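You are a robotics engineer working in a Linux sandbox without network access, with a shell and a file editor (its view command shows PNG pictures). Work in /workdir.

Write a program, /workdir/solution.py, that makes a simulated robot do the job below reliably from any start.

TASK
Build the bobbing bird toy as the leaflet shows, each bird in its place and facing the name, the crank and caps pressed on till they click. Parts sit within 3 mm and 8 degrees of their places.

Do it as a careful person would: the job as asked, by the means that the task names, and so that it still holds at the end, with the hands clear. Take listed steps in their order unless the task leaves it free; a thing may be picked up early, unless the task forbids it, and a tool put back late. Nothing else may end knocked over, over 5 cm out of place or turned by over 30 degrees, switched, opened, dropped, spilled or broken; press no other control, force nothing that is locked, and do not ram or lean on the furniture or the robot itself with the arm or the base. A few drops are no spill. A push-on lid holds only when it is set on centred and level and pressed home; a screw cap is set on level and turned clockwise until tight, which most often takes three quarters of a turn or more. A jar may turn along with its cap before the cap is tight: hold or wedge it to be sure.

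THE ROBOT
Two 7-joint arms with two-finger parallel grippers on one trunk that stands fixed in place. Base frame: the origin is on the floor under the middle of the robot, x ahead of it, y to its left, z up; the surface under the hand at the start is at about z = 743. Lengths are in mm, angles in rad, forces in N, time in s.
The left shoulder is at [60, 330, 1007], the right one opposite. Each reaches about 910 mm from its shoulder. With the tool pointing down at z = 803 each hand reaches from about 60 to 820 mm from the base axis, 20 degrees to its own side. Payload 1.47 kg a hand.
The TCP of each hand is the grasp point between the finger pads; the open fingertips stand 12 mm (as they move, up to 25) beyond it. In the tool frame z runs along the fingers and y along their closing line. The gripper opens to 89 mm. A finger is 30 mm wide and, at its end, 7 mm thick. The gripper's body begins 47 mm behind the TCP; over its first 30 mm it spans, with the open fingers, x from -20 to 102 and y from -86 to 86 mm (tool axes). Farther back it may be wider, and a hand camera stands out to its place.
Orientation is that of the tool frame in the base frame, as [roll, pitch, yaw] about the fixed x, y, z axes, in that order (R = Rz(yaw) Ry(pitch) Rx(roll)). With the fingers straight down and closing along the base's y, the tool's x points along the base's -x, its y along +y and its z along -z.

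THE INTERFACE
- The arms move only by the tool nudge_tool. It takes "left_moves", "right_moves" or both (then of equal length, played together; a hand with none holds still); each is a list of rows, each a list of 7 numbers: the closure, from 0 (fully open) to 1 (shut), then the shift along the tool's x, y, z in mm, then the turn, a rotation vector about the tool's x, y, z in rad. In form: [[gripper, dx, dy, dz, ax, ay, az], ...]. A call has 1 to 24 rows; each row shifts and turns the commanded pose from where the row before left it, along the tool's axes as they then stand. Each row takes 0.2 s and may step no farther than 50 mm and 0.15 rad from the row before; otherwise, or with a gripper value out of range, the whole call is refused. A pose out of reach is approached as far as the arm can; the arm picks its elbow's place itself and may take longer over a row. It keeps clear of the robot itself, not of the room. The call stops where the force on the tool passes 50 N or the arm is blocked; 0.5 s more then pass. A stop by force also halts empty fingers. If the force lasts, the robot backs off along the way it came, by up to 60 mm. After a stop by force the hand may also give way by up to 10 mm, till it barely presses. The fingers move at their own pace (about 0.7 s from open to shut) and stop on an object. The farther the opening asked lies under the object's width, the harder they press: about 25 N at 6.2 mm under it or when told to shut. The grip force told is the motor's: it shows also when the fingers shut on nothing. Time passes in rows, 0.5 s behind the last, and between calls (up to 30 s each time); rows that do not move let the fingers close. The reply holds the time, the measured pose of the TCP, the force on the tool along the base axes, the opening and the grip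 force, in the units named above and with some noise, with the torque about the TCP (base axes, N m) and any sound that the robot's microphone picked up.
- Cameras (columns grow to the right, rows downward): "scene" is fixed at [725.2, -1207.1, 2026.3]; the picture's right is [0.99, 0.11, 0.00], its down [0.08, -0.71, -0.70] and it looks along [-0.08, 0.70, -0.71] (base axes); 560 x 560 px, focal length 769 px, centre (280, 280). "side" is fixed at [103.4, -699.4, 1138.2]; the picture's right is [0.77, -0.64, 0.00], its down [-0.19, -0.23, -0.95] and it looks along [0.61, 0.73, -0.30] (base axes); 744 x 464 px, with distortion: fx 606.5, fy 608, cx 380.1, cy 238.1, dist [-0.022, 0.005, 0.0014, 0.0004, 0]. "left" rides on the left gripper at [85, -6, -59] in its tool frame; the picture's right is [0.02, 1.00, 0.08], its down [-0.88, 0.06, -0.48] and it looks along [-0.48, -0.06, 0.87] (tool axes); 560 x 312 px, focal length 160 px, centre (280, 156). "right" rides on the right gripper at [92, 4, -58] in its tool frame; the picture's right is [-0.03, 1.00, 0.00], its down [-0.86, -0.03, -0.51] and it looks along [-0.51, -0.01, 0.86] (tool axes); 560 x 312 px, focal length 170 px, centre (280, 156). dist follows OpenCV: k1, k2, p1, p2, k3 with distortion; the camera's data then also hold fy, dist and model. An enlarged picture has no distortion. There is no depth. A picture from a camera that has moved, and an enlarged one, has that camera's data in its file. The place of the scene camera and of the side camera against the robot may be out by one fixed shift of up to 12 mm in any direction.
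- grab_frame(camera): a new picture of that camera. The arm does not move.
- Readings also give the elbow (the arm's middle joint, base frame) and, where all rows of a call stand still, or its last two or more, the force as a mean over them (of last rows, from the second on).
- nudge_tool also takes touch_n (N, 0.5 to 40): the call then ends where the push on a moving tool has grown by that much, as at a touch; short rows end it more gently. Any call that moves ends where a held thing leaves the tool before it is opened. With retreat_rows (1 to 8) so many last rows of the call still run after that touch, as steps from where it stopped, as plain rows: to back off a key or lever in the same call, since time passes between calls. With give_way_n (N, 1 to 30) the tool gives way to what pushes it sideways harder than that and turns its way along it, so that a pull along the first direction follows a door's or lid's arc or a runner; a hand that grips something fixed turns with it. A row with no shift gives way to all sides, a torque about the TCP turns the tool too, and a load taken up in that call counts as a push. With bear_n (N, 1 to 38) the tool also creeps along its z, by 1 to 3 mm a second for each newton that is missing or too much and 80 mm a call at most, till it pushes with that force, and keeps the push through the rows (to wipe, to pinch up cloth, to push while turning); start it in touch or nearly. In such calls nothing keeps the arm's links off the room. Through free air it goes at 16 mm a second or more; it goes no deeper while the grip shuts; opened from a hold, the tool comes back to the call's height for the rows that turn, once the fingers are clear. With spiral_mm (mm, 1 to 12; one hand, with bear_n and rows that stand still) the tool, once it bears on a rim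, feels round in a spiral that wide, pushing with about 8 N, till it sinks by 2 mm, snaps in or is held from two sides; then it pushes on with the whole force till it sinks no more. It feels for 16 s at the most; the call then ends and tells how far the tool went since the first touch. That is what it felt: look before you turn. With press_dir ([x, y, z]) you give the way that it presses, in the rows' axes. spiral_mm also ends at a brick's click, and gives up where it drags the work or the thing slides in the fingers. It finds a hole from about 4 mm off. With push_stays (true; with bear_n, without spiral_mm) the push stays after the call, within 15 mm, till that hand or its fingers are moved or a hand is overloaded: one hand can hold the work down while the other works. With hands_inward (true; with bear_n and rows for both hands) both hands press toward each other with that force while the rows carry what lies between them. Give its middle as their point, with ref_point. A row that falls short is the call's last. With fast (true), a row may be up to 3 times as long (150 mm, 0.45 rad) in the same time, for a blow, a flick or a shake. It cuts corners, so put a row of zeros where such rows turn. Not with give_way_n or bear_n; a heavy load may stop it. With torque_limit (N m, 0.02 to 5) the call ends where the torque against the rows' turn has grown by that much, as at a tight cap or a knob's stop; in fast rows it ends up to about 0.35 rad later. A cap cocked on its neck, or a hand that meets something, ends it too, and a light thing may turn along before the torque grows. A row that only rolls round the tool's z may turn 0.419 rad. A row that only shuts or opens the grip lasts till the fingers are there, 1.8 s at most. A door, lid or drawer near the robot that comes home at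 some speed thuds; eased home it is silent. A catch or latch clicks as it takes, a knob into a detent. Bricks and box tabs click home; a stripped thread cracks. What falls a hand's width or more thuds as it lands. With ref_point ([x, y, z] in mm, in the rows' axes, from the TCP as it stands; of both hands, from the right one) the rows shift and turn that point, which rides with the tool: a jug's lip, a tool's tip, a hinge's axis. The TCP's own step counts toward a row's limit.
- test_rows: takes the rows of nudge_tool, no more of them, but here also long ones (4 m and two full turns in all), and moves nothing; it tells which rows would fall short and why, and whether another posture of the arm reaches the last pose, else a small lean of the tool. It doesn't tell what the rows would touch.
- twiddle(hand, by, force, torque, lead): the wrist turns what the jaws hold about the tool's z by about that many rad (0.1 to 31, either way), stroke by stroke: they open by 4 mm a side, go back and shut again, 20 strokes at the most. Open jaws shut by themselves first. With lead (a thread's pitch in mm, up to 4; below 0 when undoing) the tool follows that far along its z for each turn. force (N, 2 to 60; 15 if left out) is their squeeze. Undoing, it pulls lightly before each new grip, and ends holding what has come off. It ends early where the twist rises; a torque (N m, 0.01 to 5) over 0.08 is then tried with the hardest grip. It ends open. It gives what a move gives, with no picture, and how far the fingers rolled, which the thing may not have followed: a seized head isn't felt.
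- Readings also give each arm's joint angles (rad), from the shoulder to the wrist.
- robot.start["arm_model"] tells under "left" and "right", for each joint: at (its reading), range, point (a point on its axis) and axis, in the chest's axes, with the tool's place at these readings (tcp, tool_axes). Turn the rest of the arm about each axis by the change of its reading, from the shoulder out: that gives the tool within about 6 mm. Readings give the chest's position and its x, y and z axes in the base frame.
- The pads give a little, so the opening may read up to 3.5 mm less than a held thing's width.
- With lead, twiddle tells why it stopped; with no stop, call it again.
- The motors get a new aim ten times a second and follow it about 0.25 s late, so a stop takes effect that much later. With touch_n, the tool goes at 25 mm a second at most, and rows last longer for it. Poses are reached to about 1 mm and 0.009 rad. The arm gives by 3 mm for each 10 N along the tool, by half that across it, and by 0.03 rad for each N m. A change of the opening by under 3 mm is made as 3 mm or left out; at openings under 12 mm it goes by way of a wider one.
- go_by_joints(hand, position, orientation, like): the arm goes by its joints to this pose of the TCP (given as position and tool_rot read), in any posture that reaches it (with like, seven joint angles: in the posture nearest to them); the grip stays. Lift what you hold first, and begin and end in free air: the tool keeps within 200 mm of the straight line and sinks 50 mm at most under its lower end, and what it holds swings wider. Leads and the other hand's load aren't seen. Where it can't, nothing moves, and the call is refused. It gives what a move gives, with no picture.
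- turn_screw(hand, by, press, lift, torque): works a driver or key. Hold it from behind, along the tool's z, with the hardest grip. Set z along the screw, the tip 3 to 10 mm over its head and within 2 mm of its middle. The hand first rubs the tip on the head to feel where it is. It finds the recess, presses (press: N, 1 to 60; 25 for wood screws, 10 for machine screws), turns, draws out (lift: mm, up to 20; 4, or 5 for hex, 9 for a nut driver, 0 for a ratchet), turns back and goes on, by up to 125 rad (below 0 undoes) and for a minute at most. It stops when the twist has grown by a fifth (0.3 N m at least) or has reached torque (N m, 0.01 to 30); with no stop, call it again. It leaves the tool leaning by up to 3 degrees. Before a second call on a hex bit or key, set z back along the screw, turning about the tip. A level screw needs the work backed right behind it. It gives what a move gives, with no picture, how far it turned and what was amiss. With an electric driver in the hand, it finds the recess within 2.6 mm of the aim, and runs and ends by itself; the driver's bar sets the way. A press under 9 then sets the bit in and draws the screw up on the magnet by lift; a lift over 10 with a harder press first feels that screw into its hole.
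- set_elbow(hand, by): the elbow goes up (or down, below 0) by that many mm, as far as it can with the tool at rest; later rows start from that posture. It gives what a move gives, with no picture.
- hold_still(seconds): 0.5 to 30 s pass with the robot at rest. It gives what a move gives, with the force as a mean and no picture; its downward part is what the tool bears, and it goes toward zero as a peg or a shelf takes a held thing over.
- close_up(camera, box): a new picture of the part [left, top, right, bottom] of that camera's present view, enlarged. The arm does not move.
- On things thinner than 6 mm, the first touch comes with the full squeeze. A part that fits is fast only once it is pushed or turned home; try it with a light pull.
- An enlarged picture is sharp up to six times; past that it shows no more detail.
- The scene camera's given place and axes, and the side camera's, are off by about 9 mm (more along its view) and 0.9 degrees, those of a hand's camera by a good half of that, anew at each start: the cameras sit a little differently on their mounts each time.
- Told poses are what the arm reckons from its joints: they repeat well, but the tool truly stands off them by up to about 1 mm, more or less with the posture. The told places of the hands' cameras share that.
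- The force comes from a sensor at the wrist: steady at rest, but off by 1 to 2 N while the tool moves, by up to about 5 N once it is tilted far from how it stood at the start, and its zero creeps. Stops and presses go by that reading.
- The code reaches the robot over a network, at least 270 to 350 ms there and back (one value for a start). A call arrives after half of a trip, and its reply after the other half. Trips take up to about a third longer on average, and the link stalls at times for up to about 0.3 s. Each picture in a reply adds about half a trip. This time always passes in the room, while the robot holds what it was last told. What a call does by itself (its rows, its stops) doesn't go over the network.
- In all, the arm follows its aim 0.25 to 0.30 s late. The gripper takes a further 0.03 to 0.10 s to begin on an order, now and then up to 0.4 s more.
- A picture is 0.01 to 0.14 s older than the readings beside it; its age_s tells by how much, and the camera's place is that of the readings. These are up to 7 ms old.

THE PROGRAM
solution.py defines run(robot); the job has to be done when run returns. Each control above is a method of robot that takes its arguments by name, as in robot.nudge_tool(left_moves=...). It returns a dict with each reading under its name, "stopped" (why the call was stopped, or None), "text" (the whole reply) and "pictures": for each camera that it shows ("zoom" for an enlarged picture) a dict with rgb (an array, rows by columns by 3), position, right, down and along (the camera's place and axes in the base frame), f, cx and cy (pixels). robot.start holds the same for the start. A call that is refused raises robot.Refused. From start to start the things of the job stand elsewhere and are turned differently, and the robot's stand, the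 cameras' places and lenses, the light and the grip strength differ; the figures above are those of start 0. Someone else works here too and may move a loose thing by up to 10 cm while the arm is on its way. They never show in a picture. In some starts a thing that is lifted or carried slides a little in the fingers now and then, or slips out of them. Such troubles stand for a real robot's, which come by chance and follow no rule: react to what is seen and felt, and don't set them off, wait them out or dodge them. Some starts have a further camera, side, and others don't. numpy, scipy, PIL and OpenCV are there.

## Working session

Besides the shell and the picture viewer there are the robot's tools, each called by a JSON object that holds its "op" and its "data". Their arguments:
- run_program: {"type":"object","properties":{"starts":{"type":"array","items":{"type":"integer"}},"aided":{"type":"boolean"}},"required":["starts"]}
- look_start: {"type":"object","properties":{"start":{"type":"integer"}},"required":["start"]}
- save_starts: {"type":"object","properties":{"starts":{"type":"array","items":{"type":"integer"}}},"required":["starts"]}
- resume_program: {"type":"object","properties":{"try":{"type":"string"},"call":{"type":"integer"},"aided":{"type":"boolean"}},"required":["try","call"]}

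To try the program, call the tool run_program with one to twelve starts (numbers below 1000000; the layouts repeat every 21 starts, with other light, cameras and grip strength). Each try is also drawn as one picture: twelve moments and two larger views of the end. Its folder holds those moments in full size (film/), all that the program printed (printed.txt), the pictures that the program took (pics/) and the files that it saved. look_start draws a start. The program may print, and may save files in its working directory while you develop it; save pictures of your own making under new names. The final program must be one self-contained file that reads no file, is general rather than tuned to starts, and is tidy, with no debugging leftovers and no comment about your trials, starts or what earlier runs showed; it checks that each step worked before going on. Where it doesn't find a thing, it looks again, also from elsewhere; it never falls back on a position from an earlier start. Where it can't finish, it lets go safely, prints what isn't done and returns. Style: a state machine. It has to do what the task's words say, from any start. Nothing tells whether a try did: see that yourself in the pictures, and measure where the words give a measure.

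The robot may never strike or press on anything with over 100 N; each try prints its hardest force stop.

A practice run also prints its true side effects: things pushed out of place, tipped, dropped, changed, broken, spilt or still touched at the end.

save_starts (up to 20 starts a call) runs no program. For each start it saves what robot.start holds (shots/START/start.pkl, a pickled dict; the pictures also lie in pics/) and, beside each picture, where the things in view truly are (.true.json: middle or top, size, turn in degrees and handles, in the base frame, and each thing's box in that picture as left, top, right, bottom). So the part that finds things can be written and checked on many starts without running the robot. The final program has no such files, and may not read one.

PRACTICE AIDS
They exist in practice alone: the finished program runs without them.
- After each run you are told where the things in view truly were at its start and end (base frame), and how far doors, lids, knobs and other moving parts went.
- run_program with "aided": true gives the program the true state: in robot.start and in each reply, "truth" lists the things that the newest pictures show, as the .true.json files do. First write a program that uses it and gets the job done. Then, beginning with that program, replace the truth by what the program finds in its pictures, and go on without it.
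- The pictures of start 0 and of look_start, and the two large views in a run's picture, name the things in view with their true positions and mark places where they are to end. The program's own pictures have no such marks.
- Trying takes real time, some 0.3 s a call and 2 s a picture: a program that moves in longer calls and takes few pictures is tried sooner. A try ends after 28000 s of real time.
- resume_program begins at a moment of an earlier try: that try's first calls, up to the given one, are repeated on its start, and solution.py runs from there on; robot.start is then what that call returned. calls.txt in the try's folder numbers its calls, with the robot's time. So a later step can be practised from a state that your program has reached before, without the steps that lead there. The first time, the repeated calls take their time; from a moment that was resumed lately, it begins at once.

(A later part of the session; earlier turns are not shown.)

```bash
cd /workdir && cat src/i_job.py
```

```text
# --------------------------------------------------------------------------- the job


class State(Enum):
    FIND_BOARD = auto()
    CALIBRATE = auto()
    FIND_PARTS = auto()
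    READ_LEAFLET = auto()
    PLAN = auto()
    APPROACH = auto()
    GRASP = auto()
    SET_DOWN = auto()
    SLIDE_TOY = auto()
    CARRY = auto()
    LINE_UP = auto()
    INSERT = auto()
    RELEASE = auto()
    PRESS = auto()
    RECOVER = auto()
    INSPECT = auto()
    FINISH = auto()
    DONE = auto()


class Job:
    """The state machine: each state is a method that returns the next state."""

    def __init__(self, robot):
        self.robot, self.bench = robot, Bench(robot)
        self.frame = self.step = self.hold = self.lookout = self.goal = None
        self.steps, self.survey, self.brace = [], [], []
        self.counts = Counter()

    def run(self):
        state = State.FIND_BOARD
        while state is not State.DONE:
            LOG("==", state.name)
            DUMP(self, state)
            try:
                state = getattr(self, state.name.lower())()
            except (Trouble, self.robot.Refused) as trouble:
                print("%s: %s" % (self.step.name if self.step else "looking", trouble))
                LOG("TROUBLE", trouble)
                if self.count("troubles") > (8 if self.steps else 3):
                    state = State.FINISH
                else:
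                    state = State.RECOVER if self.steps else State.FIND_BOARD

    def count(self, what):
        """Counts how often something has come to pass in the present step."""
        self.counts[self.step, what] += 1
        return self.counts[self.step, what]

    # ---- getting ready

    def find_board(self):
        bench = self.bench
        area = WORK_PLACE + grid((-210, 220), (-480, 560), 40)
        for arm in bench.arms:
            elsewhere = shift(*bench.chance.uniform((0, -40, 0), (60, 40, 60)) * bool(self.counts))
            arm.swing_to(elsewhere @ bench.resting_pose(arm))
        board, scale, found = find_board([arm.look(area) for arm in bench.arms], WORK_PLACE[2])
        if found < 0.5:
            raise Trouble("the board isn't seen")
        bench.parts = []
        bench.set_board(board, scale, unknown_height=115)
        self.frame = Part("frame", scale)
        spots = apply(board, grid((-160, 100), (-240, 240), 6))
        pictures = [arm.look(np.vstack([spots, spots + 100 * Z])) for arm in bench.arms]
        found = search(pictures, self.frame.shape, headings(np.eye(4), range(0, 180, 6)), spots, 5)
        if not found:
            raise Trouble("the frame isn't seen")
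        self.frame.pose = found[0][1]
        return State.CALIBRATE

    def half_of_board(self, arm):
        return apply(self.bench.board, grid((-200, 170), sorted((0, 385 * arm.sign)), 46))

    def calibrate(self):
        """Looks at the frame from near and at the board from afar, and fits cameras, scale and board to that."""
        bench, frame = self.bench, self.frame
        pictures, hands, surveys = [], [], ([], [])
        for hand, arm in enumerate(bench.arms):
            near = bench.viewpoints(arm, apply(frame.pose, frame.shape.corners), 235, 5)
            for pose in near:
                bench.travel(arm, pose)
                pictures.append(bench.look_at(arm, frame.shape, frame.pose, 22))
            for pose in bench.viewpoints(arm, self.half_of_board(arm), 390, 3):
                bench.travel(arm, pose)
                surveys[hand].append(bench.look(arm, self.half_of_board(arm), 1.3))
                if surveys[hand][-1].shows(apply(frame.pose, frame.shape.corners)).mean() > 0.3:
                    pictures.append(bench.look_at(arm, frame.shape, frame.pose, 25))
            bench.rest(arm)
            hands += [hand] * (len(pictures) - len(hands))
        fixes, pose, scale, found = calibrate(pictures, hands, frame.pose, bench.scale)
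        LOG("calibration", scale, found, *[np.r_[f[:3, 3], 1000 * rotvec(f)] for f in fixes])
        if min(np.median(found[np.equal(hands, hand)]) for hand in (0, 1)) < 0.7:
            raise Trouble("the pictures of the frame don't agree")
        for picture, hand in zip(pictures, hands):
            picture.pose = picture.pose @ fixes[hand]
        mat = apply(bench.board, grid((-130, 130), (-330, 330), 10))
        for arm, fix, survey in zip(bench.arms, fixes, surveys):
            arm.set_mount(arm.mount @ fix)
            arm.mat_tint = np.median(np.vstack([picture.tints(mat[picture.shows(mat)]) for picture in survey]), axis=0)
            for picture in survey:
                picture.pose, picture.mat_tint = picture.pose @ fix, arm.mat_tint
        self.survey = surveys[0] + surveys[1]
        board = shift(0, 0, pose[2, 3] - bench.board[2, 3]) @ bench.board
        shape = mat_shape(scale)
        bench.set_board(fit_pose(self.survey + pictures, shape, board, level_doubts(shape), (12, 6, 3, 1.5)), scale)
        self.frame = Part("frame", scale)
        self.frame.pose = pose
        kit = [Part(kind, scale) for kind in ("deck", "camshaft")] + [Part("bird", scale, paint) for paint in BIRD_NAMES]
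        bench.parts = [self.frame, *kit] + [Part(kind, scale) for kind in ("crank", "rod", "rod", "rod", "cap", "cap")]
        return State.FIND_PARTS

    def find_parts(self):
        self.seek(self.survey)
        if self.missing() and self.count("searches") < 2:
            raise Trouble("not found: " + ", ".join(part.name for part in self.missing()))
        return State.READ_LEAFLET

    def read_leaflet(self):
        bench = self.bench
        sheet = bench.board @ shift(BOARD_HALF[0] * bench.scale + 25, 0, -BOARD_THICKNESS) @ turn(-Y * np.radians(58))
        pictures, self.survey = self.survey, []
        for y in (-130, -60, 0, 130):
            sureness, order = max((read_bird_order(picture, sheet) for picture in pictures), key=lambda read: read[0])
            LOG("leaflet", sureness, order)
            if sureness > 0.4:
                self.steps = building_steps(self.frame, order, bench.scale)
                return State.PLAN
            pictures = bench.look_round(apply(sheet, (50, y, 0)), 130, 2)
        raise Trouble("the leaflet can't be read")

    # ---- finding and following parts

    def missing(self):
        return [part for part in self.bench.parts if part.pose is None]

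    def spot(self, pictures, spots, least):
        """Gives the missing parts the places on some spots at which the pictures show them."""
        bench = self.bench
        terrain = Terrain(bench.floor.heights, bench.bodies())
        for name in dict.fromkeys(part.name for part in self.missing()):
            wanted = [part for part in self.missing() if part.name == name]
            shape = wanted[0].shape
            for score, pose in sightings(pictures, wanted[0], spots, bench.bodies(), terrain, len(wanted)):
                skin = apply(pose, shape.skin)
                buried = sum(np.mean(body.distance(apply(inv(at), skin)) < 0.5) for body, at in bench.bodies()[1:])
                if wanted and score > least and buried < 0.15:
                    wanted.pop().pose = right_way_round(pictures, wanted[-1], pose, bench.bodies())
                    LOG("found", name, score, apply(pose, shape.centre), pose[:3, 0], pose[:3, 2])

    def seek(self, pictures, near=None):
        """Finds the missing parts: in the given pictures, near a point if one is given, else all over the table."""
        bench = self.bench
        spots = grid((200, 950), (-650, 750), 2)
        x, y = apply(inv(bench.board), spots)[:, :2].T
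        spots = spots[(x > -300) & (x < 180) & (abs(y) < 440)]
        spots[:, 2] = bench.floor.height(spots)
        on_board = spots[:, 2] > bench.board[2, 3] - 1
        for least in (SURE, SURE, (SURE + LIKELY) / 2, LIKELY)[near is None:]:
            if not self.missing():
                break
            pictures = pictures or self.look_all_over()
            on_things = np.c_[spots[:, :2], Terrain(0, bench.bodies()).height(spots)]
            for places in (spots[on_board], spots[~on_board], on_things[on_things[:, 2] > 0]):
                self.spot(pictures, places if near is None else places[norm((places - near)[:, :2]) < 180], least)
            pictures = near = None

    def look_all_over(self):
        bench, pictures = self.bench, []
        for arm in bench.arms:
            if not arm.load:
                bench.rest(bench.other(arm))
                arm.set_gap(WIDEST_GAP)
                for pose in bench.viewpoints(arm, self.half_of_board(arm), 350, 3):
                    bench.travel(arm, pose)
                    pictures.append(bench.look(arm, self.half_of_board(arm), 1.6))
        return pictures

    def built(self):
        return [step.part for step in self.steps if step.part]

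    def spare(self):
        """The parts that lie about."""
        others = self.built() + self.missing() + [arm.load for arm in self.bench.arms]
        return [part for part in self.bench.parts[1:] if part not in others]

    def refit(self, pictures, part, doubts, start=None):
        """Whether the pictures show a part about where it was; if so, its exact place is noted."""
        members = [member for member in self.built() if member.kind == "deck" and part is self.frame]
        shape, screens = joined(part, members), self.bench.bodies([part, *members])
        pose = fit_pose(pictures, shape, part.pose if start is None else start, doubts, (4, 2, 1, 0.6), screens)
        score = likeness(pictures, shape, pose, screens)
        LOG("refit", part.name, score, apply(pose, part.shape.centre) - apply(part.pose, part.shape.centre), 57.3 * rotvec(pose @ inv(part.pose)))
        SHOW(pictures, shape, pose, screens)
        if score > LIKELY:
            self.shift_part(part, pose)
        return score > LIKELY

    def shift_part(self, part, pose):
        """Notes a part's pose; the frame takes along what is built into it."""
        for member in self.built() * (part is self.frame) + [part]:
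            member.pose = pose @ inv(part.pose) @ member.pose

    def follow(self, arm, part, doubts, start=None):
        if not self.refit([self.bench.look_at(arm, part.shape, part.pose)], part, doubts, start):
            raise Trouble("the %s isn't where it should be" % part.name)

    def follow_frame(self, arm):
        """Measures the frame as this hand's camera sees it from where it is."""
        pose = self.frame.pose
        level = frames([*pose[:2, 3], self.bench.board[2, 3]], unit(pose[:3, 0] * [1, 1, 0]), Z)
        self.follow(arm, self.frame, [10, 10, 1, 0.002, 0.002, 0.1], level)

    def take_stock(self, centre):
        """Looks round a place, and finds anew whatever is no longer there as it was."""
        bench, frame = self.bench, self.frame
        centre = np.r_[centre[:2], bench.board[2, 3] + 40]
        pictures = bench.look_round(centre, 135, 3)
        for part in [frame] + self.spare():
            screens = [] if part is frame else bench.bodies([part])
            views = [picture for picture in pictures if exposure(picture, part.shape, part.pose, screens) > 0.45]
            doubts = (level_doubts if part is frame or len(views) < 2 else free_doubts)(part.shape)
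            if not views and part is not (self.hold and self.hold.part) or self.refit(views, part, doubts):
                continue
            if part is frame:
                self.shift_part(frame, find_toy(pictures, frame, self.built(), bench.board[2, 3]))
            else:
                part.pose = None
        self.seek(pictures, centre)

    def feel_in_hand(self):
        """Checks that the part is still held, and measures how it sits in the fingers."""
        arm, part = self.hold.arm, self.hold.part
        if arm.gap < 4:
            raise Trouble("the fingers are empty")
        picture, screens = self.bench.look_at(arm, part.shape, part.pose), self.bench.bodies([part])
        tool = picture.pose @ inv(arm.mount)
        in_hand, found = fit_in_fingers(picture, tool, part.shape, part.in_hand, screens)
        LOG("in hand", part.name, found, arm.gap - self.hold.width, apply(in_hand @ inv(part.in_hand), (0, 0, 15)) - (0, 0, 15), 57.3 * rotvec(in_hand @ inv(part.in_hand)))
        SHOW([picture], part.shape, tool @ in_hand, screens)
        if found < 0.45:
            raise Trouble("it isn't seen in the fingers")
        part.in_hand, part.pose = in_hand, arm.pose @ in_hand

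    # ---- one part

    def plan(self):
        """Ticks off the next step if its part sits in place, else chooses a part and a hold for it."""
        step = self.step = next((step for step in self.steps if not step.part), None)
        self.hold = None
        if not step:
            return State.INSPECT
        parts = [part for part in self.spare() if part.name == step.name]
        seated = next(filter(step.holds, parts), None)
        if seated and (self.counts[step, "insertions"] or self.counts[step, "holds"] > 10):
            if step.loose and self.count("presses") <= 3:
                return State.PRESS
            step.part = seated
            return State.PLAN
        if self.count("holds") > 16:
            return State.FINISH
        if not parts:
            raise Trouble("it isn't found")
        for cramped in (False, True):
            self.bench.cramped = cramped
            hold = min((Holds(self.bench, part, step).best() for part in parts), key=lambda hold: hold.cost)
            self.hold = hold if np.isfinite(hold.cost) else self.clearing_hold(parts[0])
            if self.hold:
                LOG("hold", self.hold.part.name, self.hold.cost, cramped, self.hold.arm.side, self.hold.tool[:3, 1:].T.ravel(), self.hold.set_down is not None and self.hold.set_down[:3, 2:].T.ravel())
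                return State.APPROACH
        raise Trouble("no hand can take it from where it lies to its place")

    def clearing_hold(self, part):
        """A hold that moves what leaves the hands no room for a part: another part, or the toy itself."""
        bench, frame, start = self.bench, self.frame, self.frame.pose

        def possible_without(things):
            return np.isfinite(Holds(bench, part, self.step, things).best().cost)

        places = np.vstack([apply(part.pose, part.shape.skin), apply(start, np.outer((-130, 130), X))])
        others = sorted((other for other in self.spare() if other is not part),
                        key=lambda other: other.shape.distance(apply(inv(other.pose), places)).min())
        if others and possible_without(others):
            other = next(other for count, other in enumerate(others, 1) if possible_without(others[:count]))
            hold = Holds(bench, other, [step for step in self.steps if step.name == other.name][-1]).aside()
            if np.isfinite(hold.cost):
                return hold
            others = []
        if np.isfinite(Holds(bench, part, self.step, [frame, *self.built(), *others]).taking.min()):
            for hold in toy_slides(bench, self.built()):
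                self.shift_part(frame, hold.set_down)
                helps = possible_without(others)
                self.shift_part(frame, start)
                if helps:
                    return hold
        return None

    def approach(self):
        bench, (_, part, arm, tool, width, _) = self.bench, self.hold
        grasp, doubts = inv(part.pose) @ tool, level_doubts(part.shape)
        if part.kind == "cap" and abs(part.pose[2, 2]) > 0.9:
            doubts[5] = 1e-5
        bench.rest(bench.other(arm))
        arm.set_gap(width + PLAY)
        bench.travel(arm, hovering(tool))
        self.follow(arm, part, doubts)
        self.hold = self.hold._replace(tool=part.pose @ grasp)
        return State.GRASP

    def grasp(self):
        _, part, arm, tool, width, set_down = self.hold
        arm.glide(backed_off(tool, 25), tool, pace=5, touch_n=5)
        astray = (inv(arm.pose) @ tool)[:3, 3]
        LOG("grasp", astray)
        if norm(astray) > 2.5:
            raise Trouble("the fingers met something on their way down")
        arm.set_gap(0)
        self.counts[self.step, "insertions"] = 0
        if abs(arm.gap - width) > 6:
            arm.set_gap(width + PLAY)
            raise Trouble("the fingers didn't close on it as they should")
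        if part is self.frame:
            return State.SLIDE_TOY
        arm.load, part.in_hand = part, shift(astray[0], 0, astray[2]) @ inv(tool) @ part.pose
        arm.move_to(shift(0, 0, HOVER) @ tool, pace=12)
        self.feel_in_hand()
        return State.CARRY if set_down is None else State.SET_DOWN

    def slide_toy(self):
        arm, frame = self.hold.arm, self.frame
        grasp = inv(frame.pose) @ self.hold.tool
        arm.glide(self.hold.set_down @ grasp, pace=5, touch_n=18)
        self.shift_part(frame, arm.pose @ inv(grasp))
        self.let_go()
        self.follow_frame(arm)
        return State.PLAN

    def tool_for(self, poses):
        """The best tool pose that brings the held part to a pose, or to one of several."""
        arm, part, terrain = self.hold.arm, self.hold.part, self.bench.terrain()
        tools = (poses.reshape(-1, 1, 4, 4) @ part.twins @ inv(part.in_hand)).reshape(-1, 4, 4)
        for lift in (0, 3, 8):
            costs = awkwardness(arm, shift(0, 0, lift) @ tools, arm.gap, terrain, lenient=lift > 0)
            if np.isfinite(costs.min()):
                return tools[np.argmin(costs + 0.03 * abs(solve_joints(arm.shoulder, tools)[0][:, 6] - arm.joints[6]))]
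        raise Trouble("it can't be put there as it now sits in the fingers")

    def set_down(self):
        arm, part = self.hold.arm, self.hold.part
        self.bench.travel(arm, shift(0, 0, HOVER) @ self.tool_for(self.hold.set_down))
        self.feel_in_hand()
        self.put_down(self.tool_for(self.hold.set_down))
        part.pose = nearest_twin(part, self.hold.set_down, part.pose)
        self.follow(arm, part, level_doubts(part.shape))
        return State.PLAN

    def put_down(self, tool):
        self.hold.arm.glide(shift(0, 0, -3) @ tool, pace=4, touch_n=4)
        self.let_go()

    def put_aside(self):
        """Frees the hand: the part is laid on a bare spot, on a steady side if that can be done."""
        bench, arm, part = self.bench, self.hold.arm, self.hold.part
        try:
            tool = self.tool_for(resting_poses(bench, part))
        except Trouble:
            corners = apply(part.pose, part.shape.corners)
            spot = min(free_spots(bench, part), key=lambda spot: norm(spot - arm.shoulder))
            tool = shift(*spot - [*corners.mean(0)[:2], corners[:, 2].min()]) @ arm.pose
        bench.travel(arm, shift(0, 0, HOVER) @ tool)
        self.put_down(tool)

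    def let_go(self):
        arm = self.hold.arm
        arm.glide(arm.pose)
        arm.load = None
        arm.set_gap(max(arm.gap, self.hold.width) + PLAY)
        arm.move_to(backed_off(arm.pose, 25), hovering(arm.pose), pace=12)

    def carry(self):
        """Brings the part to a place over its seat from which the camera sees that seat."""
        bench, arm, step = self.bench, self.hold.arm, self.step
        self.lookout = step.before(self.tool_for(step.seat), 20)
        if step.name == "crank":
            self.lookout = shift(0, 0, 50) @ self.lookout
        else:
            hosts = [step.host.part] if step.host else []
            mouths = [cap.mouth for cap in self.steps if cap.name == "cap"] if step.name == "deck" else [step.mouth]
            points = np.vstack([ball_points(mouth, 7) for mouth in mouths])
            self.lookout = bench.vantage(arm, self.lookout, [self.frame, *hosts], points)
        LOG("vantage", (self.lookout - step.before(self.tool_for(step.seat), 20))[:3, 3])
        bench.travel(arm, self.lookout)
        if step.name == "crank":
            self.follow_frame(arm)
            self.set_brace()
        self.counts[step, "misses"] = 0
        return State.LINE_UP

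    def line_up(self):
        """Measures the seat and the held part with the same camera, from the same place."""
        bench, arm, part, step, frame = self.bench, self.hold.arm, self.hold.part, self.step, self.frame
        self.feel_in_hand()
        self.follow_frame(arm)
        astray = np.zeros(3)
        if step.host:
            host = step.host.part
            self.follow(arm, host, step.host.slack)
            astray = apply(host.pose @ inv(nearest_twin(host, step.host.seat, host.pose)), step.mouth) - step.mouth
        elif step.name == "cap":
            pin = bench.look(arm, ball_points(step.mouth, 15))
            pose = fit_pose([pin], frame.shape, frame.pose, [1, 1] + [1e-5] * 4, (1.5, 1, 0.5), bench.bodies([frame]))
            SHOW([pin], frame.shape, pose, bench.bodies([frame]))
            astray = (pose - frame.pose)[:3, 3]
        LOG("host", astray)
        self.goal = shift(*astray) @ nearest_twin(part, step.seat, part.pose) @ inv(part.in_hand)
        return State.INSERT

    def set_brace(self):
        """Sets the free hand's fingers behind the far post, so that the frame bears the push on the crank."""
        arm, point, way, pose = plan_brace(self.bench, self.bench.terrain())
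        if pose is None:
            raise Trouble("there is no room to hold the frame")
        arm.set_gap(BRACE_GAP)
        self.bench.travel(arm, shift(*50 * Z - 12 * way) @ pose, make_room=False)
        self.brace = [(arm, point, way)]
        arm.move_to(shift(*-12 * way) @ pose, pace=5, touch_n=6)
        arm.glide(pose, pace=3, touch_n=4)

    def lift_brace(self):
        while self.brace:
            arm, _, way = self.brace.pop()
            arm.move_to(shift(*-8 * way) @ arm.pose, shift(*60 * Z - 8 * way) @ arm.pose, pace=8)
            self.bench.rest(arm)

    def insert(self):
        """Slides the part in; where it catches on the mouth, it is drawn back to be tried a little aside."""
        arm, part, step, inward = self.hold.arm, self.hold.part, self.step, self.step.inward
        clicks, misses = arm.clicks, self.counts[step, "misses"]
        aside = apply(turn(inward * 2.4 * misses), 0.7 * misses ** 0.5 * self.frame.pose[:3, 1])
        goal = shift(*aside) @ self.goal
        outside = step.before(goal, step.standoff)
        above = arm.raised(outside, self.lookout[2, 3])
        if norm((outside - arm.pose)[:3, 3]) > 5:
            arm.move_to(above, outside, pace=10, touch_n=8)
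        arm.settle_at(step.before(goal, 3), step.mouth - 3 * inward, inward)
        self.count("insertions")
        arm.glide(shift(*inward * (step.depth + 6)) @ arm.aim, pace=2.5, touch_n=6)
        short = (goal - arm.pose)[:3, 3] @ inward
        LOG("short", step.name, short, (arm.pose - goal)[:3, 3], "MISS", misses, arm.side, "tool", (apply(arm.pose @ inv(self.goal), step.seat[:3, 3]) - step.seat[:3, 3]) @ goal[:3, :3], "base", apply(arm.pose @ inv(self.goal), step.seat[:3, 3]) - step.seat[:3, 3], "x", goal[:3, 0], "F", arm.force)
        if arm.gap < 4:
            raise Trouble("the fingers are empty")
        if short > (7 if step.name == "rod" else 3) and arm.clicks == clicks:
            arm.move_to(outside, above, self.lookout, pace=8)
            if self.count("misses") > 10:
                raise Trouble("it doesn't go in")
            return State.LINE_UP
        if step.loose and arm.clicks == clicks or TEST(step):
            press_home([(arm, apply(part.pose, (0, 0, 7)), inward), *self.brace], short + (3 if self.brace else 2))
        step.loose &= arm.clicks == clicks
        LOG("seated", step.name, arm.clicks - clicks, (arm.pose - goal)[:3, 3])
        return State.RELEASE

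    def release(self):
        arm, part, step = self.hold.arm, self.hold.part, self.step
        self.let_go()
        self.lift_brace()
        self.follow_frame(arm)
        self.follow(arm, part, step.slack, nearest_twin(part, step.seat, part.pose))
        LOG("check", part.name, apply(inv(self.frame.pose) @ part.pose, part.shape.centre) - apply(step.place, part.shape.centre))
        if not step.holds(part):
            raise Trouble("it doesn't seem to sit right")
        return State.PLAN

    def press(self):
        """A part that sits in place but hasn't clicked is pushed home with shut fingers."""
        bench, step = self.bench, self.step
        point = apply(step.seat, Z * bench.scale * (CAP_HEIGHT if step.name == "cap" else CRANK_THICKNESS))
        arm = min(bench.arms, key=lambda arm: norm(point - 300 * step.inward - arm.shoulder))
        pose = poking_pose(arm, point, step.inward, 0, bench.terrain())
        if pose is None:
            raise Trouble("there is no room to press it")
        on_frame, clicks = inv(self.frame.pose) @ pose, arm.clicks
        bench.rest(bench.other(arm))
        arm.set_gap(0)
        bench.travel(arm, shift(*50 * Z - 10 * step.inward) @ pose)
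        self.follow_frame(arm)
        if step.name == "crank":
            self.set_brace()
        pose = self.frame.pose @ on_frame
        arm.move_to(shift(*-10 * step.inward) @ pose, pace=5, touch_n=6)
        arm.glide(shift(*3 * step.inward) @ pose, pace=2.5, touch_n=5)
        press_home([(arm, point, step.inward), *self.brace], 8)
        step.loose &= arm.clicks == clicks
        arm.move_to(shift(*-8 * step.inward) @ pose, shift(*60 * Z - 8 * step.inward) @ pose, pace=8)
        self.lift_brace()
        return State.PLAN

    def free_hands(self):
        """Draws the hands back from whatever they touch, and notes whether a part is still held."""
        for arm in self.bench.arms:
            if arm.pose[2, 3] < self.bench.board[2, 3] + 220:
                arm.glide(arm.pose, arm.raised(arm.pose, arm.pose[2, 3] + 50), pace=8)
            else:
                arm.glide(arm.pose)
            if arm.gap < 4:
                arm.load = None
        self.brace = []

    def recover(self):
        self.free_hands()
        part = self.hold.part if self.hold else self.frame
        if self.hold and self.hold.arm.load:
            before = self.frame.pose
            self.take_stock(before[:3, 3])
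            if norm((self.frame.pose - before)[:3, 3]) > 4 and self.hold.set_down is None:
                return State.CARRY
            self.put_aside()
        self.take_stock((self.frame if part.pose is None else part).pose[:3, 3])
        return State.PLAN

    # ---- the end

    def inspect(self):
        """Looks the finished toy over; a bird that has left its place is put on again."""
        pictures = self.bench.look_round(apply(self.frame.pose, (0, 0, 90)), 115, 3, 2.2)
        if not self.refit(pictures, self.frame, level_doubts(self.frame.shape)):
            raise Trouble("the toy isn't where it was")
        for step in self.steps[-3:]:
            if not (self.refit(pictures, step.part, free_doubts(step.part.shape)) and step.holds(step.part)):
                step.part = None
            else: LOG("final", step.name, (inv(step.seat) @ step.part.pose)[:3, 3], 57.3 * rotvec(inv(step.seat) @ step.part.pose))
        if len(self.built()) < len(self.steps):
            raise Trouble("a bird doesn't sit right")
        return State.FINISH

    def finish(self):
        """Leaves the hands empty and clear, and tells how far the job got."""
        for _ in range(3):
            try:
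                self.free_hands()
                if self.hold and self.hold.arm.load:
                    self.put_aside()
                for arm in self.bench.arms:
                    self.bench.rest(arm)
                break
            except (Trouble, self.robot.Refused) as trouble:
                print("clearing the hands: %s" % trouble)
        undone = [step.name + (" (no click)" if step.part else "") for step in self.steps if step.loose or not step.part]
        print("Not done: " + (", ".join(undone) or "the whole toy") if undone or not self.steps else "The toy is built.")
        return State.DONE


def run(robot):
    Job(robot).run()
```

```bash
cd /workdir && cat src/a_geom.py src/b_shape.py src/c_parts.py
```

```text
import copy
import itertools
from collections import Counter, namedtuple
from enum import Enum, auto

import cv2
import numpy as np
from scipy.optimize import least_squares, linprog
from scipy.spatial import ConvexHull
from scipy.spatial.transform import Rotation

# --------------------------------------------------------------------------- geometry

X, Y, Z = np.eye(3)


def unit(v):
    v = np.asarray(v, float)
    return v / np.maximum(np.linalg.norm(v, axis=-1, keepdims=True), 1e-12)


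def norm(v):
    return np.linalg.norm(v, axis=-1)


def dot(a, b):
    return np.einsum("...i,...i", a, b)


def shift(x=0.0, y=0.0, z=0.0):
    T = np.eye(4)
    T[:3, 3] = x, y, z
    return T


def turn(rotvec, about=(0, 0, 0)):
    """The rigid motion that turns by a rotation vector about a point."""
    T = np.eye(4)
    T[:3, :3] = cv2.Rodrigues(np.asarray(rotvec, float))[0]
    T[:3, 3] = about - T[:3, :3] @ about
    return T


def frames(origin, x_axis, z_axis):
    """Poses (one or many) from their origin and their x and z axes."""
    origin, x_axis, z_axis = np.broadcast_arrays(origin, x_axis, z_axis)
    T = np.zeros(origin.shape[:-1] + (4, 4))
    T[..., :3, :] = np.stack([x_axis, np.cross(z_axis, x_axis), z_axis, origin], -1)
    T[..., 3, 3] = 1
    return T


def inv(T):
    return np.linalg.inv(T)


def apply(T, points):
    """Points moved by a pose, or by each of many poses."""
    origin = T[:3, 3] if T.ndim == 2 else T[..., None, :3, 3]
    return np.asarray(points, float) @ np.swapaxes(T[..., :3, :3], -1, -2) + origin


def rotvec(T):
    return Rotation.from_matrix(T[..., :3, :3]).as_rotvec()


def angle_between(a, b):
    return np.arccos(np.clip(dot(unit(a), unit(b)), -1, 1))


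def wrap(angle):
    return (angle + np.pi) % (2 * np.pi) - np.pi


def swing(a, b):
    """The rotation vector of the shortest turn from direction a to direction b."""
    axis = np.cross(a, b)
    if norm(axis) < 1e-9:
        axis = np.cross(a, X if abs(a[0]) < 0.9 else Y)
    return unit(axis) * angle_between(a, b)


# --------------------------------------------------------------------------- shapes


class Solid:
    """A convex piece of a part: the hull of some corners, in one paint."""

    def __init__(self, corners, paint=None):
        self.corners = np.asarray(corners, float)
        self.paint = paint
        self.hull = ConvexHull(self.corners)
        self.planes = np.unique(self.hull.equations.round(4), axis=0)
        self.centre = (self.corners.min(0) + self.corners.max(0)) / 2
        self.radius = norm(self.corners - self.centre).max()

    def moved(self, T):
        return Solid(apply(T, self.corners), self.paint)

    def distance(self, points):
        """How far points lie outside the solid, at least; below 0 inside."""
        return (points @ self.planes[:, :3].T + self.planes[:, 3]).max(-1)

    def hides(self, points, eye, margin):
        rays, towards = points - eye, self.centre - eye
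        hidden = towards @ towards - (rays @ towards) ** 2 / dot(rays, rays) < (self.radius + 2 * abs(margin)) ** 2
        if hidden.any():
            slope = rays[hidden] @ self.planes[:, :3].T + 1e-12
            cut = (margin - self.planes[:, :3] @ eye - self.planes[:, 3]) / slope
            enter, leave = np.where(slope < 0, cut, 0).max(1), np.where(slope > 0, cut, 1).min(1, initial=1)
            hidden[hidden] = (0 < enter) & (enter < leave)
        return hidden

    def edge_samples(self, step):
        """Rows of point, direction, the normals of both faces and the length stood for."""
        rows, hull = [], self.hull
        for face, neighbours in enumerate(hull.neighbors):
            for corner, other in enumerate(neighbours):
                first, second = hull.equations[face, :3], hull.equations[other, :3]
                if other > face and first @ second < 0.9999:
                    a, b = self.corners[np.delete(hull.simplices[face], corner)]
                    rows += line_samples(a, b, first, second, step)
        return rows

    def skin_samples(self, step):
        """Points spread over the faces, with the faces' normals."""
        triangles = self.corners[self.hull.simplices]
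        areas = norm(np.cross(triangles[:, 1] - triangles[:, 0], triangles[:, 2] - triangles[:, 0])) / 2
        count = int(areas.sum() / step ** 2) + 1
        k = np.arange(count) + 0.5
        face = np.searchsorted(np.cumsum(areas), k * areas.sum() / count)
        u, v = np.sqrt(k * 0.7548777 % 1), k * 0.5698403 % 1
        points = np.einsum("nk,nkd->nd", np.c_[1 - u, u * (1 - v), u * v], triangles[face])
        return points, self.hull.equations[face, :3]


def line_samples(a, b, first, second, step):
    length = np.linalg.norm(b - a)
    count = max(int(round(length / step)), 1)
    return [[*(a + (b - a) * (k + 0.5) / count), *((b - a) / length), *first, *second, length / count]
            for k in range(count)]


def box(xs, ys, zs, paint=None):
    return Solid(list(itertools.product(xs, ys, zs)), paint)


def ring(radius, z, x=0.0, y=0.0, sides=32):
    angles = (np.arange(sides) + 0.5) * 2 * np.pi / sides
    return np.c_[x + radius * np.cos(angles), y + radius * np.sin(angles), np.full(sides, z)]


def lathe(profile, paint, x=0.0, y=0.0, sides=32):
    """A turned piece round an upright axis, from pairs of radius and height."""
    return Solid(np.vstack([ring(radius, z, x, y, sides) for radius, z in profile]), paint)


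class Bulk:
    """The room that some solids take up."""

    def __init__(self, solids):
        self.solids = solids
        corners = np.vstack([solid.corners for solid in solids])
        self.corners = corners[ConvexHull(corners).vertices]
        self.centre = (corners.min(0) + corners.max(0)) / 2
        self.radius = norm(corners - self.centre).max()

    def distance(self, points, but=None):
        distances = [solid.distance(points) for solid in self.solids if solid is not but]
        return np.min(distances + [np.full(points.shape[:-1], 1e3)], axis=0)

    def hides(self, points, eye, margin):
        """Whether a solid, grown by a margin, lies between each point and the eye."""
        hidden = norm(np.cross(unit(points - eye), self.centre - eye)) < self.radius + 2 * abs(margin)
        if hidden.any():
            hidden[hidden] = np.any([solid.hides(points[hidden], eye, margin) for solid in self.solids], axis=0)
        return hidden


class Shape(Bulk):
    """A form to be seen: convex solids, and the rims of holes as (corners, normal of the face)."""

    def __init__(self, solids, rims=(), step=2.0, scale=1.0):
        solids = [Solid(solid.corners * scale, solid.paint) for solid in solids]
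        rims = [(loop * scale, normal) for loop, normal in rims]
        super().__init__(solids)
        edges, skin, normals, paints = [], [], [], []
        for solid in solids:
            edges.append(self.open_edges(solid, step))
            points, facing = solid.skin_samples(1.5 * step)
            outside = self.distance(points, solid) > 0.1
            skin.append(points[outside])
            normals.append(facing[outside])
            paints += [solid.paint] * outside.sum()
        for loop, normal in rims:
            for a, b in zip(loop, np.roll(loop, 1, 0)):
                edges.append(line_samples(a, b, normal, np.zeros(3), step))
        edges = np.vstack(edges)
        self.points, self.tangents, self.first, self.second = np.split(edges[:, :12], 4, axis=1)
        self.lengths, self.aspects = edges[:, 12], {}
        self.skin, self.normals, self.paints = np.vstack(skin), np.vstack(normals), np.array(paints)

    def open_edges(self, solid, step):
        """A solid's edges that are not buried; where it joins another, that one's face carries on."""
        rows = np.array(solid.edge_samples(step))
        rows = rows[self.distance(rows[:, :3], solid) > -0.1]
        points, faces = rows[:, :3], (rows[:, 6:9].copy(), rows[:, 9:12].copy())
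        for column, (joint, face) in ((6, faces), (9, faces[::-1])):
            cosine = dot(face, joint)[:, None]
            within = points - 0.4 * unit(face - joint * cosine) + 0.05 * joint
            beyond = points + 0.4 * unit(joint - face * cosine)
            for other in self.solids:
                if other is not solid:
                    buried = other.distance(within) < 0
                    nearest = (beyond[buried] @ other.planes[:, :3].T + other.planes[:, 3]).argmax(1)
                    rows[buried, column:column + 3] = other.planes[nearest, :3]
        return rows

    def seen_edges(self, eye):
        """The edge samples that show from an eye (in the part's axes), and their weights."""
        first, second = dot(self.first, eye - self.points) > 0, dot(self.second, eye - self.points) > 0
        outline = first != second
        crease = first & second & (dot(self.first, self.second) < 0.6)
        index = np.flatnonzero(outline | crease)
        index = index[~self.hides(self.points[index], eye, -0.15)]
        return index, np.where(outline[index], 1.0, 0.4)

    def edges_toward(self, eye):
        """As seen_edges, but from about that direction, and remembered."""
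        direction = tuple(np.round(6 * unit(eye - self.centre)))
        if direction not in self.aspects:
            self.aspects[direction] = self.seen_edges(self.centre + 300 * unit(direction))
        return self.aspects[direction]


# --------------------------------------------------------------------------- the kit
# Sizes in mm; the whole kit may be some percent larger or smaller, which is measured.
# Toy axes: x along the frame toward the crank, y from the name toward the pins, z up.

BOARD_HALF, BOARD_THICKNESS = np.array([156.1, 351.4]), 11.5
POST_INNER, POST_OUTER, POST_HALF, POST_TOP = 76.14, 89.88, 29.28, 69.8
PIN_X, PIN_Y, PIN_TOP = 82.95, 19.5, 98.3
SHAFT_RADIUS, SHAFT_Z, SHOULDER, STUB_END = 5.75, 44.05, 94.64, 103.44
CAM_PITCH, CAM_RADIUS, CAM_THROW = 48.82, 15.31, 2.92
CAM_PHASES = np.radians([90, 210, 330])
DECK_HALF, DECK_HEIGHT = np.array([92.5, 27.1]), 17.2
CRANK_RADIUS, CRANK_THICKNESS = 19.44, 12.68
CAP_RADIUS, CAP_HEIGHT = 8.62, 19.35
ROD_HALF, ROD_LENGTH = 4.89, 58.4
BIRD_HALF, SOCKET_DEPTH = 11.6, 11.0
DECK_Z, CAP_Z, ROD_Z = 70.3, 88.3, 60.4  # their undersides in the toy; a rod's at half stroke


def frame_shape(scale):
    plate = [(1.4, 1.4, 1.45), (0, 1.4, 2.85), (1.4, 0, 2.85), (0, 1.4, 14.2), (1.4, 0, 14.2), (1.4, 1.4, 15.6)]
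    solids = [Solid([(a * (97.36 - dx), b * (41.26 - dy), z)
                     for a in (-1, 1) for b in (-1, 1) for dx, dy, z in plate], "wood")]
    prong = [(POST_HALF, 15.6), (POST_HALF, POST_TOP), (8.64, POST_TOP), (6.31, 64.4), (6.31, 15.6)]
    for end in (-1, 1):
        xs = (end * POST_INNER, end * POST_OUTER)
        solids.append(box(xs, (-8, 8), (15.6, SHAFT_Z - SHAFT_RADIUS), "wood"))
        solids += [Solid([(x, side * y, z) for x in xs for y, z in prong], "wood") for side in (-1, 1)]
        solids.append(lathe([(3.9, POST_TOP), (3.9, PIN_TOP - 1.3), (2.6, PIN_TOP)], "pale", end * PIN_X, PIN_Y, 20))
    return Shape(solids, (), 3.0, scale)


def shaft_shape(scale):
    """Along z, the stub for the crank at its upper end."""
    solids = [lathe([(4.75, -95.64), (SHAFT_RADIUS, -SHOULDER), (SHAFT_RADIUS, SHOULDER)], "pale", sides=20),
              lathe([(3.68, SHOULDER), (3.68, STUB_END - 1), (2.68, STUB_END)], "pale", sides=16)]
    solids += [lathe([(9.4, end * 69.81), (9.4, end * 74.27)], "dark", sides=24) for end in (-1, 1)]
    for z, phase in zip((-CAM_PITCH, 0, CAM_PITCH), CAM_PHASES):
        solids.append(lathe([(CAM_RADIUS, z - 6.65), (CAM_RADIUS, z + 6.65)], "red",
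                            CAM_THROW * np.cos(phase), CAM_THROW * np.sin(phase)))
    return Shape(solids, (), 2.5, scale)


def deck_shape(scale):
    rims = []
    for z, normal in ((0, -Z), (DECK_HEIGHT, Z)):
        rims += [(ring(5.26 * 2 ** 0.5, z, x, 0, 4), normal) for x in (-CAM_PITCH, 0, CAM_PITCH)]
        rims += [(ring(4.22, z, x, PIN_Y, 20), normal) for x in (-PIN_X, PIN_X)]
    return Shape([box(*np.outer(DECK_HALF, (-1, 1)), (0, DECK_HEIGHT), "dark")], rims, 2.0, scale)


def crank_shape(scale):
    """The hole faces -z; the knob stands toward -y."""
    radius, thick = CRANK_RADIUS, CRANK_THICKNESS
    solids = [lathe([(radius - 1, 0), (radius, 1), (radius, thick - 1), (radius - 1, thick)], "dark", sides=48),
              lathe([(2.9, thick), (3.1, 16.5)], "red", 0, -12.6, 16),
              lathe([(3.1, 16.5), (4.77, 19.8), (4.77, 26.9), (3.6, 28.1)], "red", 0, -12.6, 20)]
    return Shape(solids, [(ring(4.3, 0, sides=16), -Z)], 1.5, scale)


def cap_shape(scale):
    profile = [(CAP_RADIUS, 0), (CAP_RADIUS, 11.24), (7.44, 15), (4.66, 17.8), (2, CAP_HEIGHT)]
    return Shape([lathe(profile, "brown")], [(ring(4.3, 0, sides=16), -Z)], 1.0, scale)


def rod_shape(scale):
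    wide, narrow = ROD_HALF * 2 ** 0.5, (ROD_HALF - 1.16) * 2 ** 0.5
    profile = [(narrow, 0), (wide, 1.17), (wide, ROD_LENGTH - 1.17), (narrow, ROD_LENGTH)]
    return Shape([lathe(profile, "pale", sides=4)], (), 1.2, scale)


def bird_shape(scale, paint):
    """The beak points along -y. Sections are given as place, height, half width and half height."""
    def loft(sections, colour):
        angles = np.arange(12) * np.pi / 6
        rings = [np.c_[a * np.cos(angles), np.full(12, y), z + b * np.sin(angles)] for y, z, a, b in sections]
        return [Solid(np.vstack(pair), colour) for pair in zip(rings, rings[1:])]

    beak = [(-34.1, 38.75, 0.4, 0.4), (-25.3, 38.75, 1.85, 1.95)]
    body = [(-25.3, 39.0, 2.3, 2.8), (-24.0, 38.65, 5.54, 6.27), (-18.7, 39.0, 8.12, 8.3), (-11.8, 35.6, 10.4, 12.8),
            (-4.0, 28.4, 11.7, 16.7), (5.9, 25.3, 11.4, 14.4), (15.4, 26.3, 8.44, 9.87), (23.3, 30.3, 5.27, 4.28)]
    tail = [body[-1], (38.75, 40.1, 6.5, 1.74)]
    socket = lathe([(10.2, 0), (10.2, 14.2), (8.5, 16)], paint, sides=24)
    return Shape(loft(beak, "wood") + loft(body, paint) + loft(tail, "brown") + [socket], (), 1.5, scale)


def mat_shape(scale):
    corners = np.array([(-1, -1, 0), (1, -1, 0), (1, 1, 0), (-1, 1, 0)]) * [*(BOARD_HALF - 2.5), 0]
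    return Shape([Solid(np.vstack([corners, (0, 0, -1)]), "mat")], (), 8.0, scale)


def fixtures_shape(scale):
    """What is built onto the board (x away from the robot): rod block, shaft rests, crank tray, pegs."""
    solids = [box((58.7, 87.7), (170, 312), (0, 15.6), "wood"), box((-87, -48), (-212, -190), (0, 7), "wood")]
    for y in (-84.5, 85.5):
        solids += [box(xs, (y - 4.8, y + 4.8), (0, top), "wood")
                   for xs, top in (((73.7, 102.8), 17.5), ((73.7, 81.2), 25), ((95.3, 102.8), 25))]
    solids += [box((54, 63), (y - 4.5, y + 4.5), (0, 6), "wood") for y in (-176, -239, -302.5)]
    return Shape(solids, (), 2.5, scale)



# How each paint differs from the mat in log(red / green) and log(green / blue), and how widely that varies.
TINTS = {"green": (-0.09, 0.40, 0.07, 0.14), "red": (0.74, 0.0, 0.15, 0.18), "pale": (0.20, 0.09, 0.06, 0.08),
         "brown": (0.45, 0.18, 0.11, 0.15), "dark": (0.35, 0.0, 0.09, 0.11), "wood": (0.34, 0.28, 0.10, 0.15)}
BIRD_NAMES = {"red": "red bird", "pale": "white bird", "green": "green bird"}


def spins(axis, count, about=(0, 0, 0)):
    return np.array([turn(axis * 2 * np.pi * k / count, np.asarray(about, float)) for k in range(count)])


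class Part:
    """One part of the kit: its form, the ways it can lie, where it is and where it belongs."""

    def __init__(self, kind, scale, paint=None):
        self.kind, self.name = kind, BIRD_NAMES.get(paint, kind)
        self.pose = self.in_hand = None
        self.twins = np.eye(4)[None]
        if kind == "frame":
            self.shape, self.paint, self.undersides = frame_shape(scale), "wood", [-Z]
        elif kind == "camshaft":
            self.shape, self.paint, self.undersides = shaft_shape(scale), "red", [-Y, X, Y, -X]
        elif kind == "crank":
            self.shape, self.paint = crank_shape(scale), "dark"
            self.undersides = [-Y, -Z, unit((0, 0.5, 0.87)), X, -X, Y]
        elif kind == "deck":
            self.shape, self.paint, self.undersides = deck_shape(scale), "dark", [-Z, -Y, Y]
            self.twins = spins(Y, 2, self.shape.centre)
        elif kind == "cap":
            self.shape, self.paint, self.undersides = cap_shape(scale), "brown", [-Z, X, Z]
            self.twins = spins(Z, 24)
        elif kind == "rod":
            self.shape, self.paint, self.undersides = rod_shape(scale), "pale", [-Z, X]
            self.twins = (spins(Y, 2, self.shape.centre)[:, None] @ spins(Z, 4)).reshape(-1, 4, 4)
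        else:
            self.shape, self.paint, self.undersides = bird_shape(scale, paint), paint, [-Z, X, -X]

    def lying(self, underside):
        """Its distinct poses on that side, with its middle over the origin."""
        pose = turn(swing(underside, -Z))
        middle = apply(pose, self.shape.centre)
        pose = shift(-middle[0], -middle[1], -apply(pose, self.shape.corners)[:, 2].min()) @ pose
        alike = np.sum(self.twins[:, :3, :3] @ underside @ underside > 0.999)
        return headings(pose, np.arange(0, 360 / alike, 5 if self.shape.radius > 60 else 15))
```

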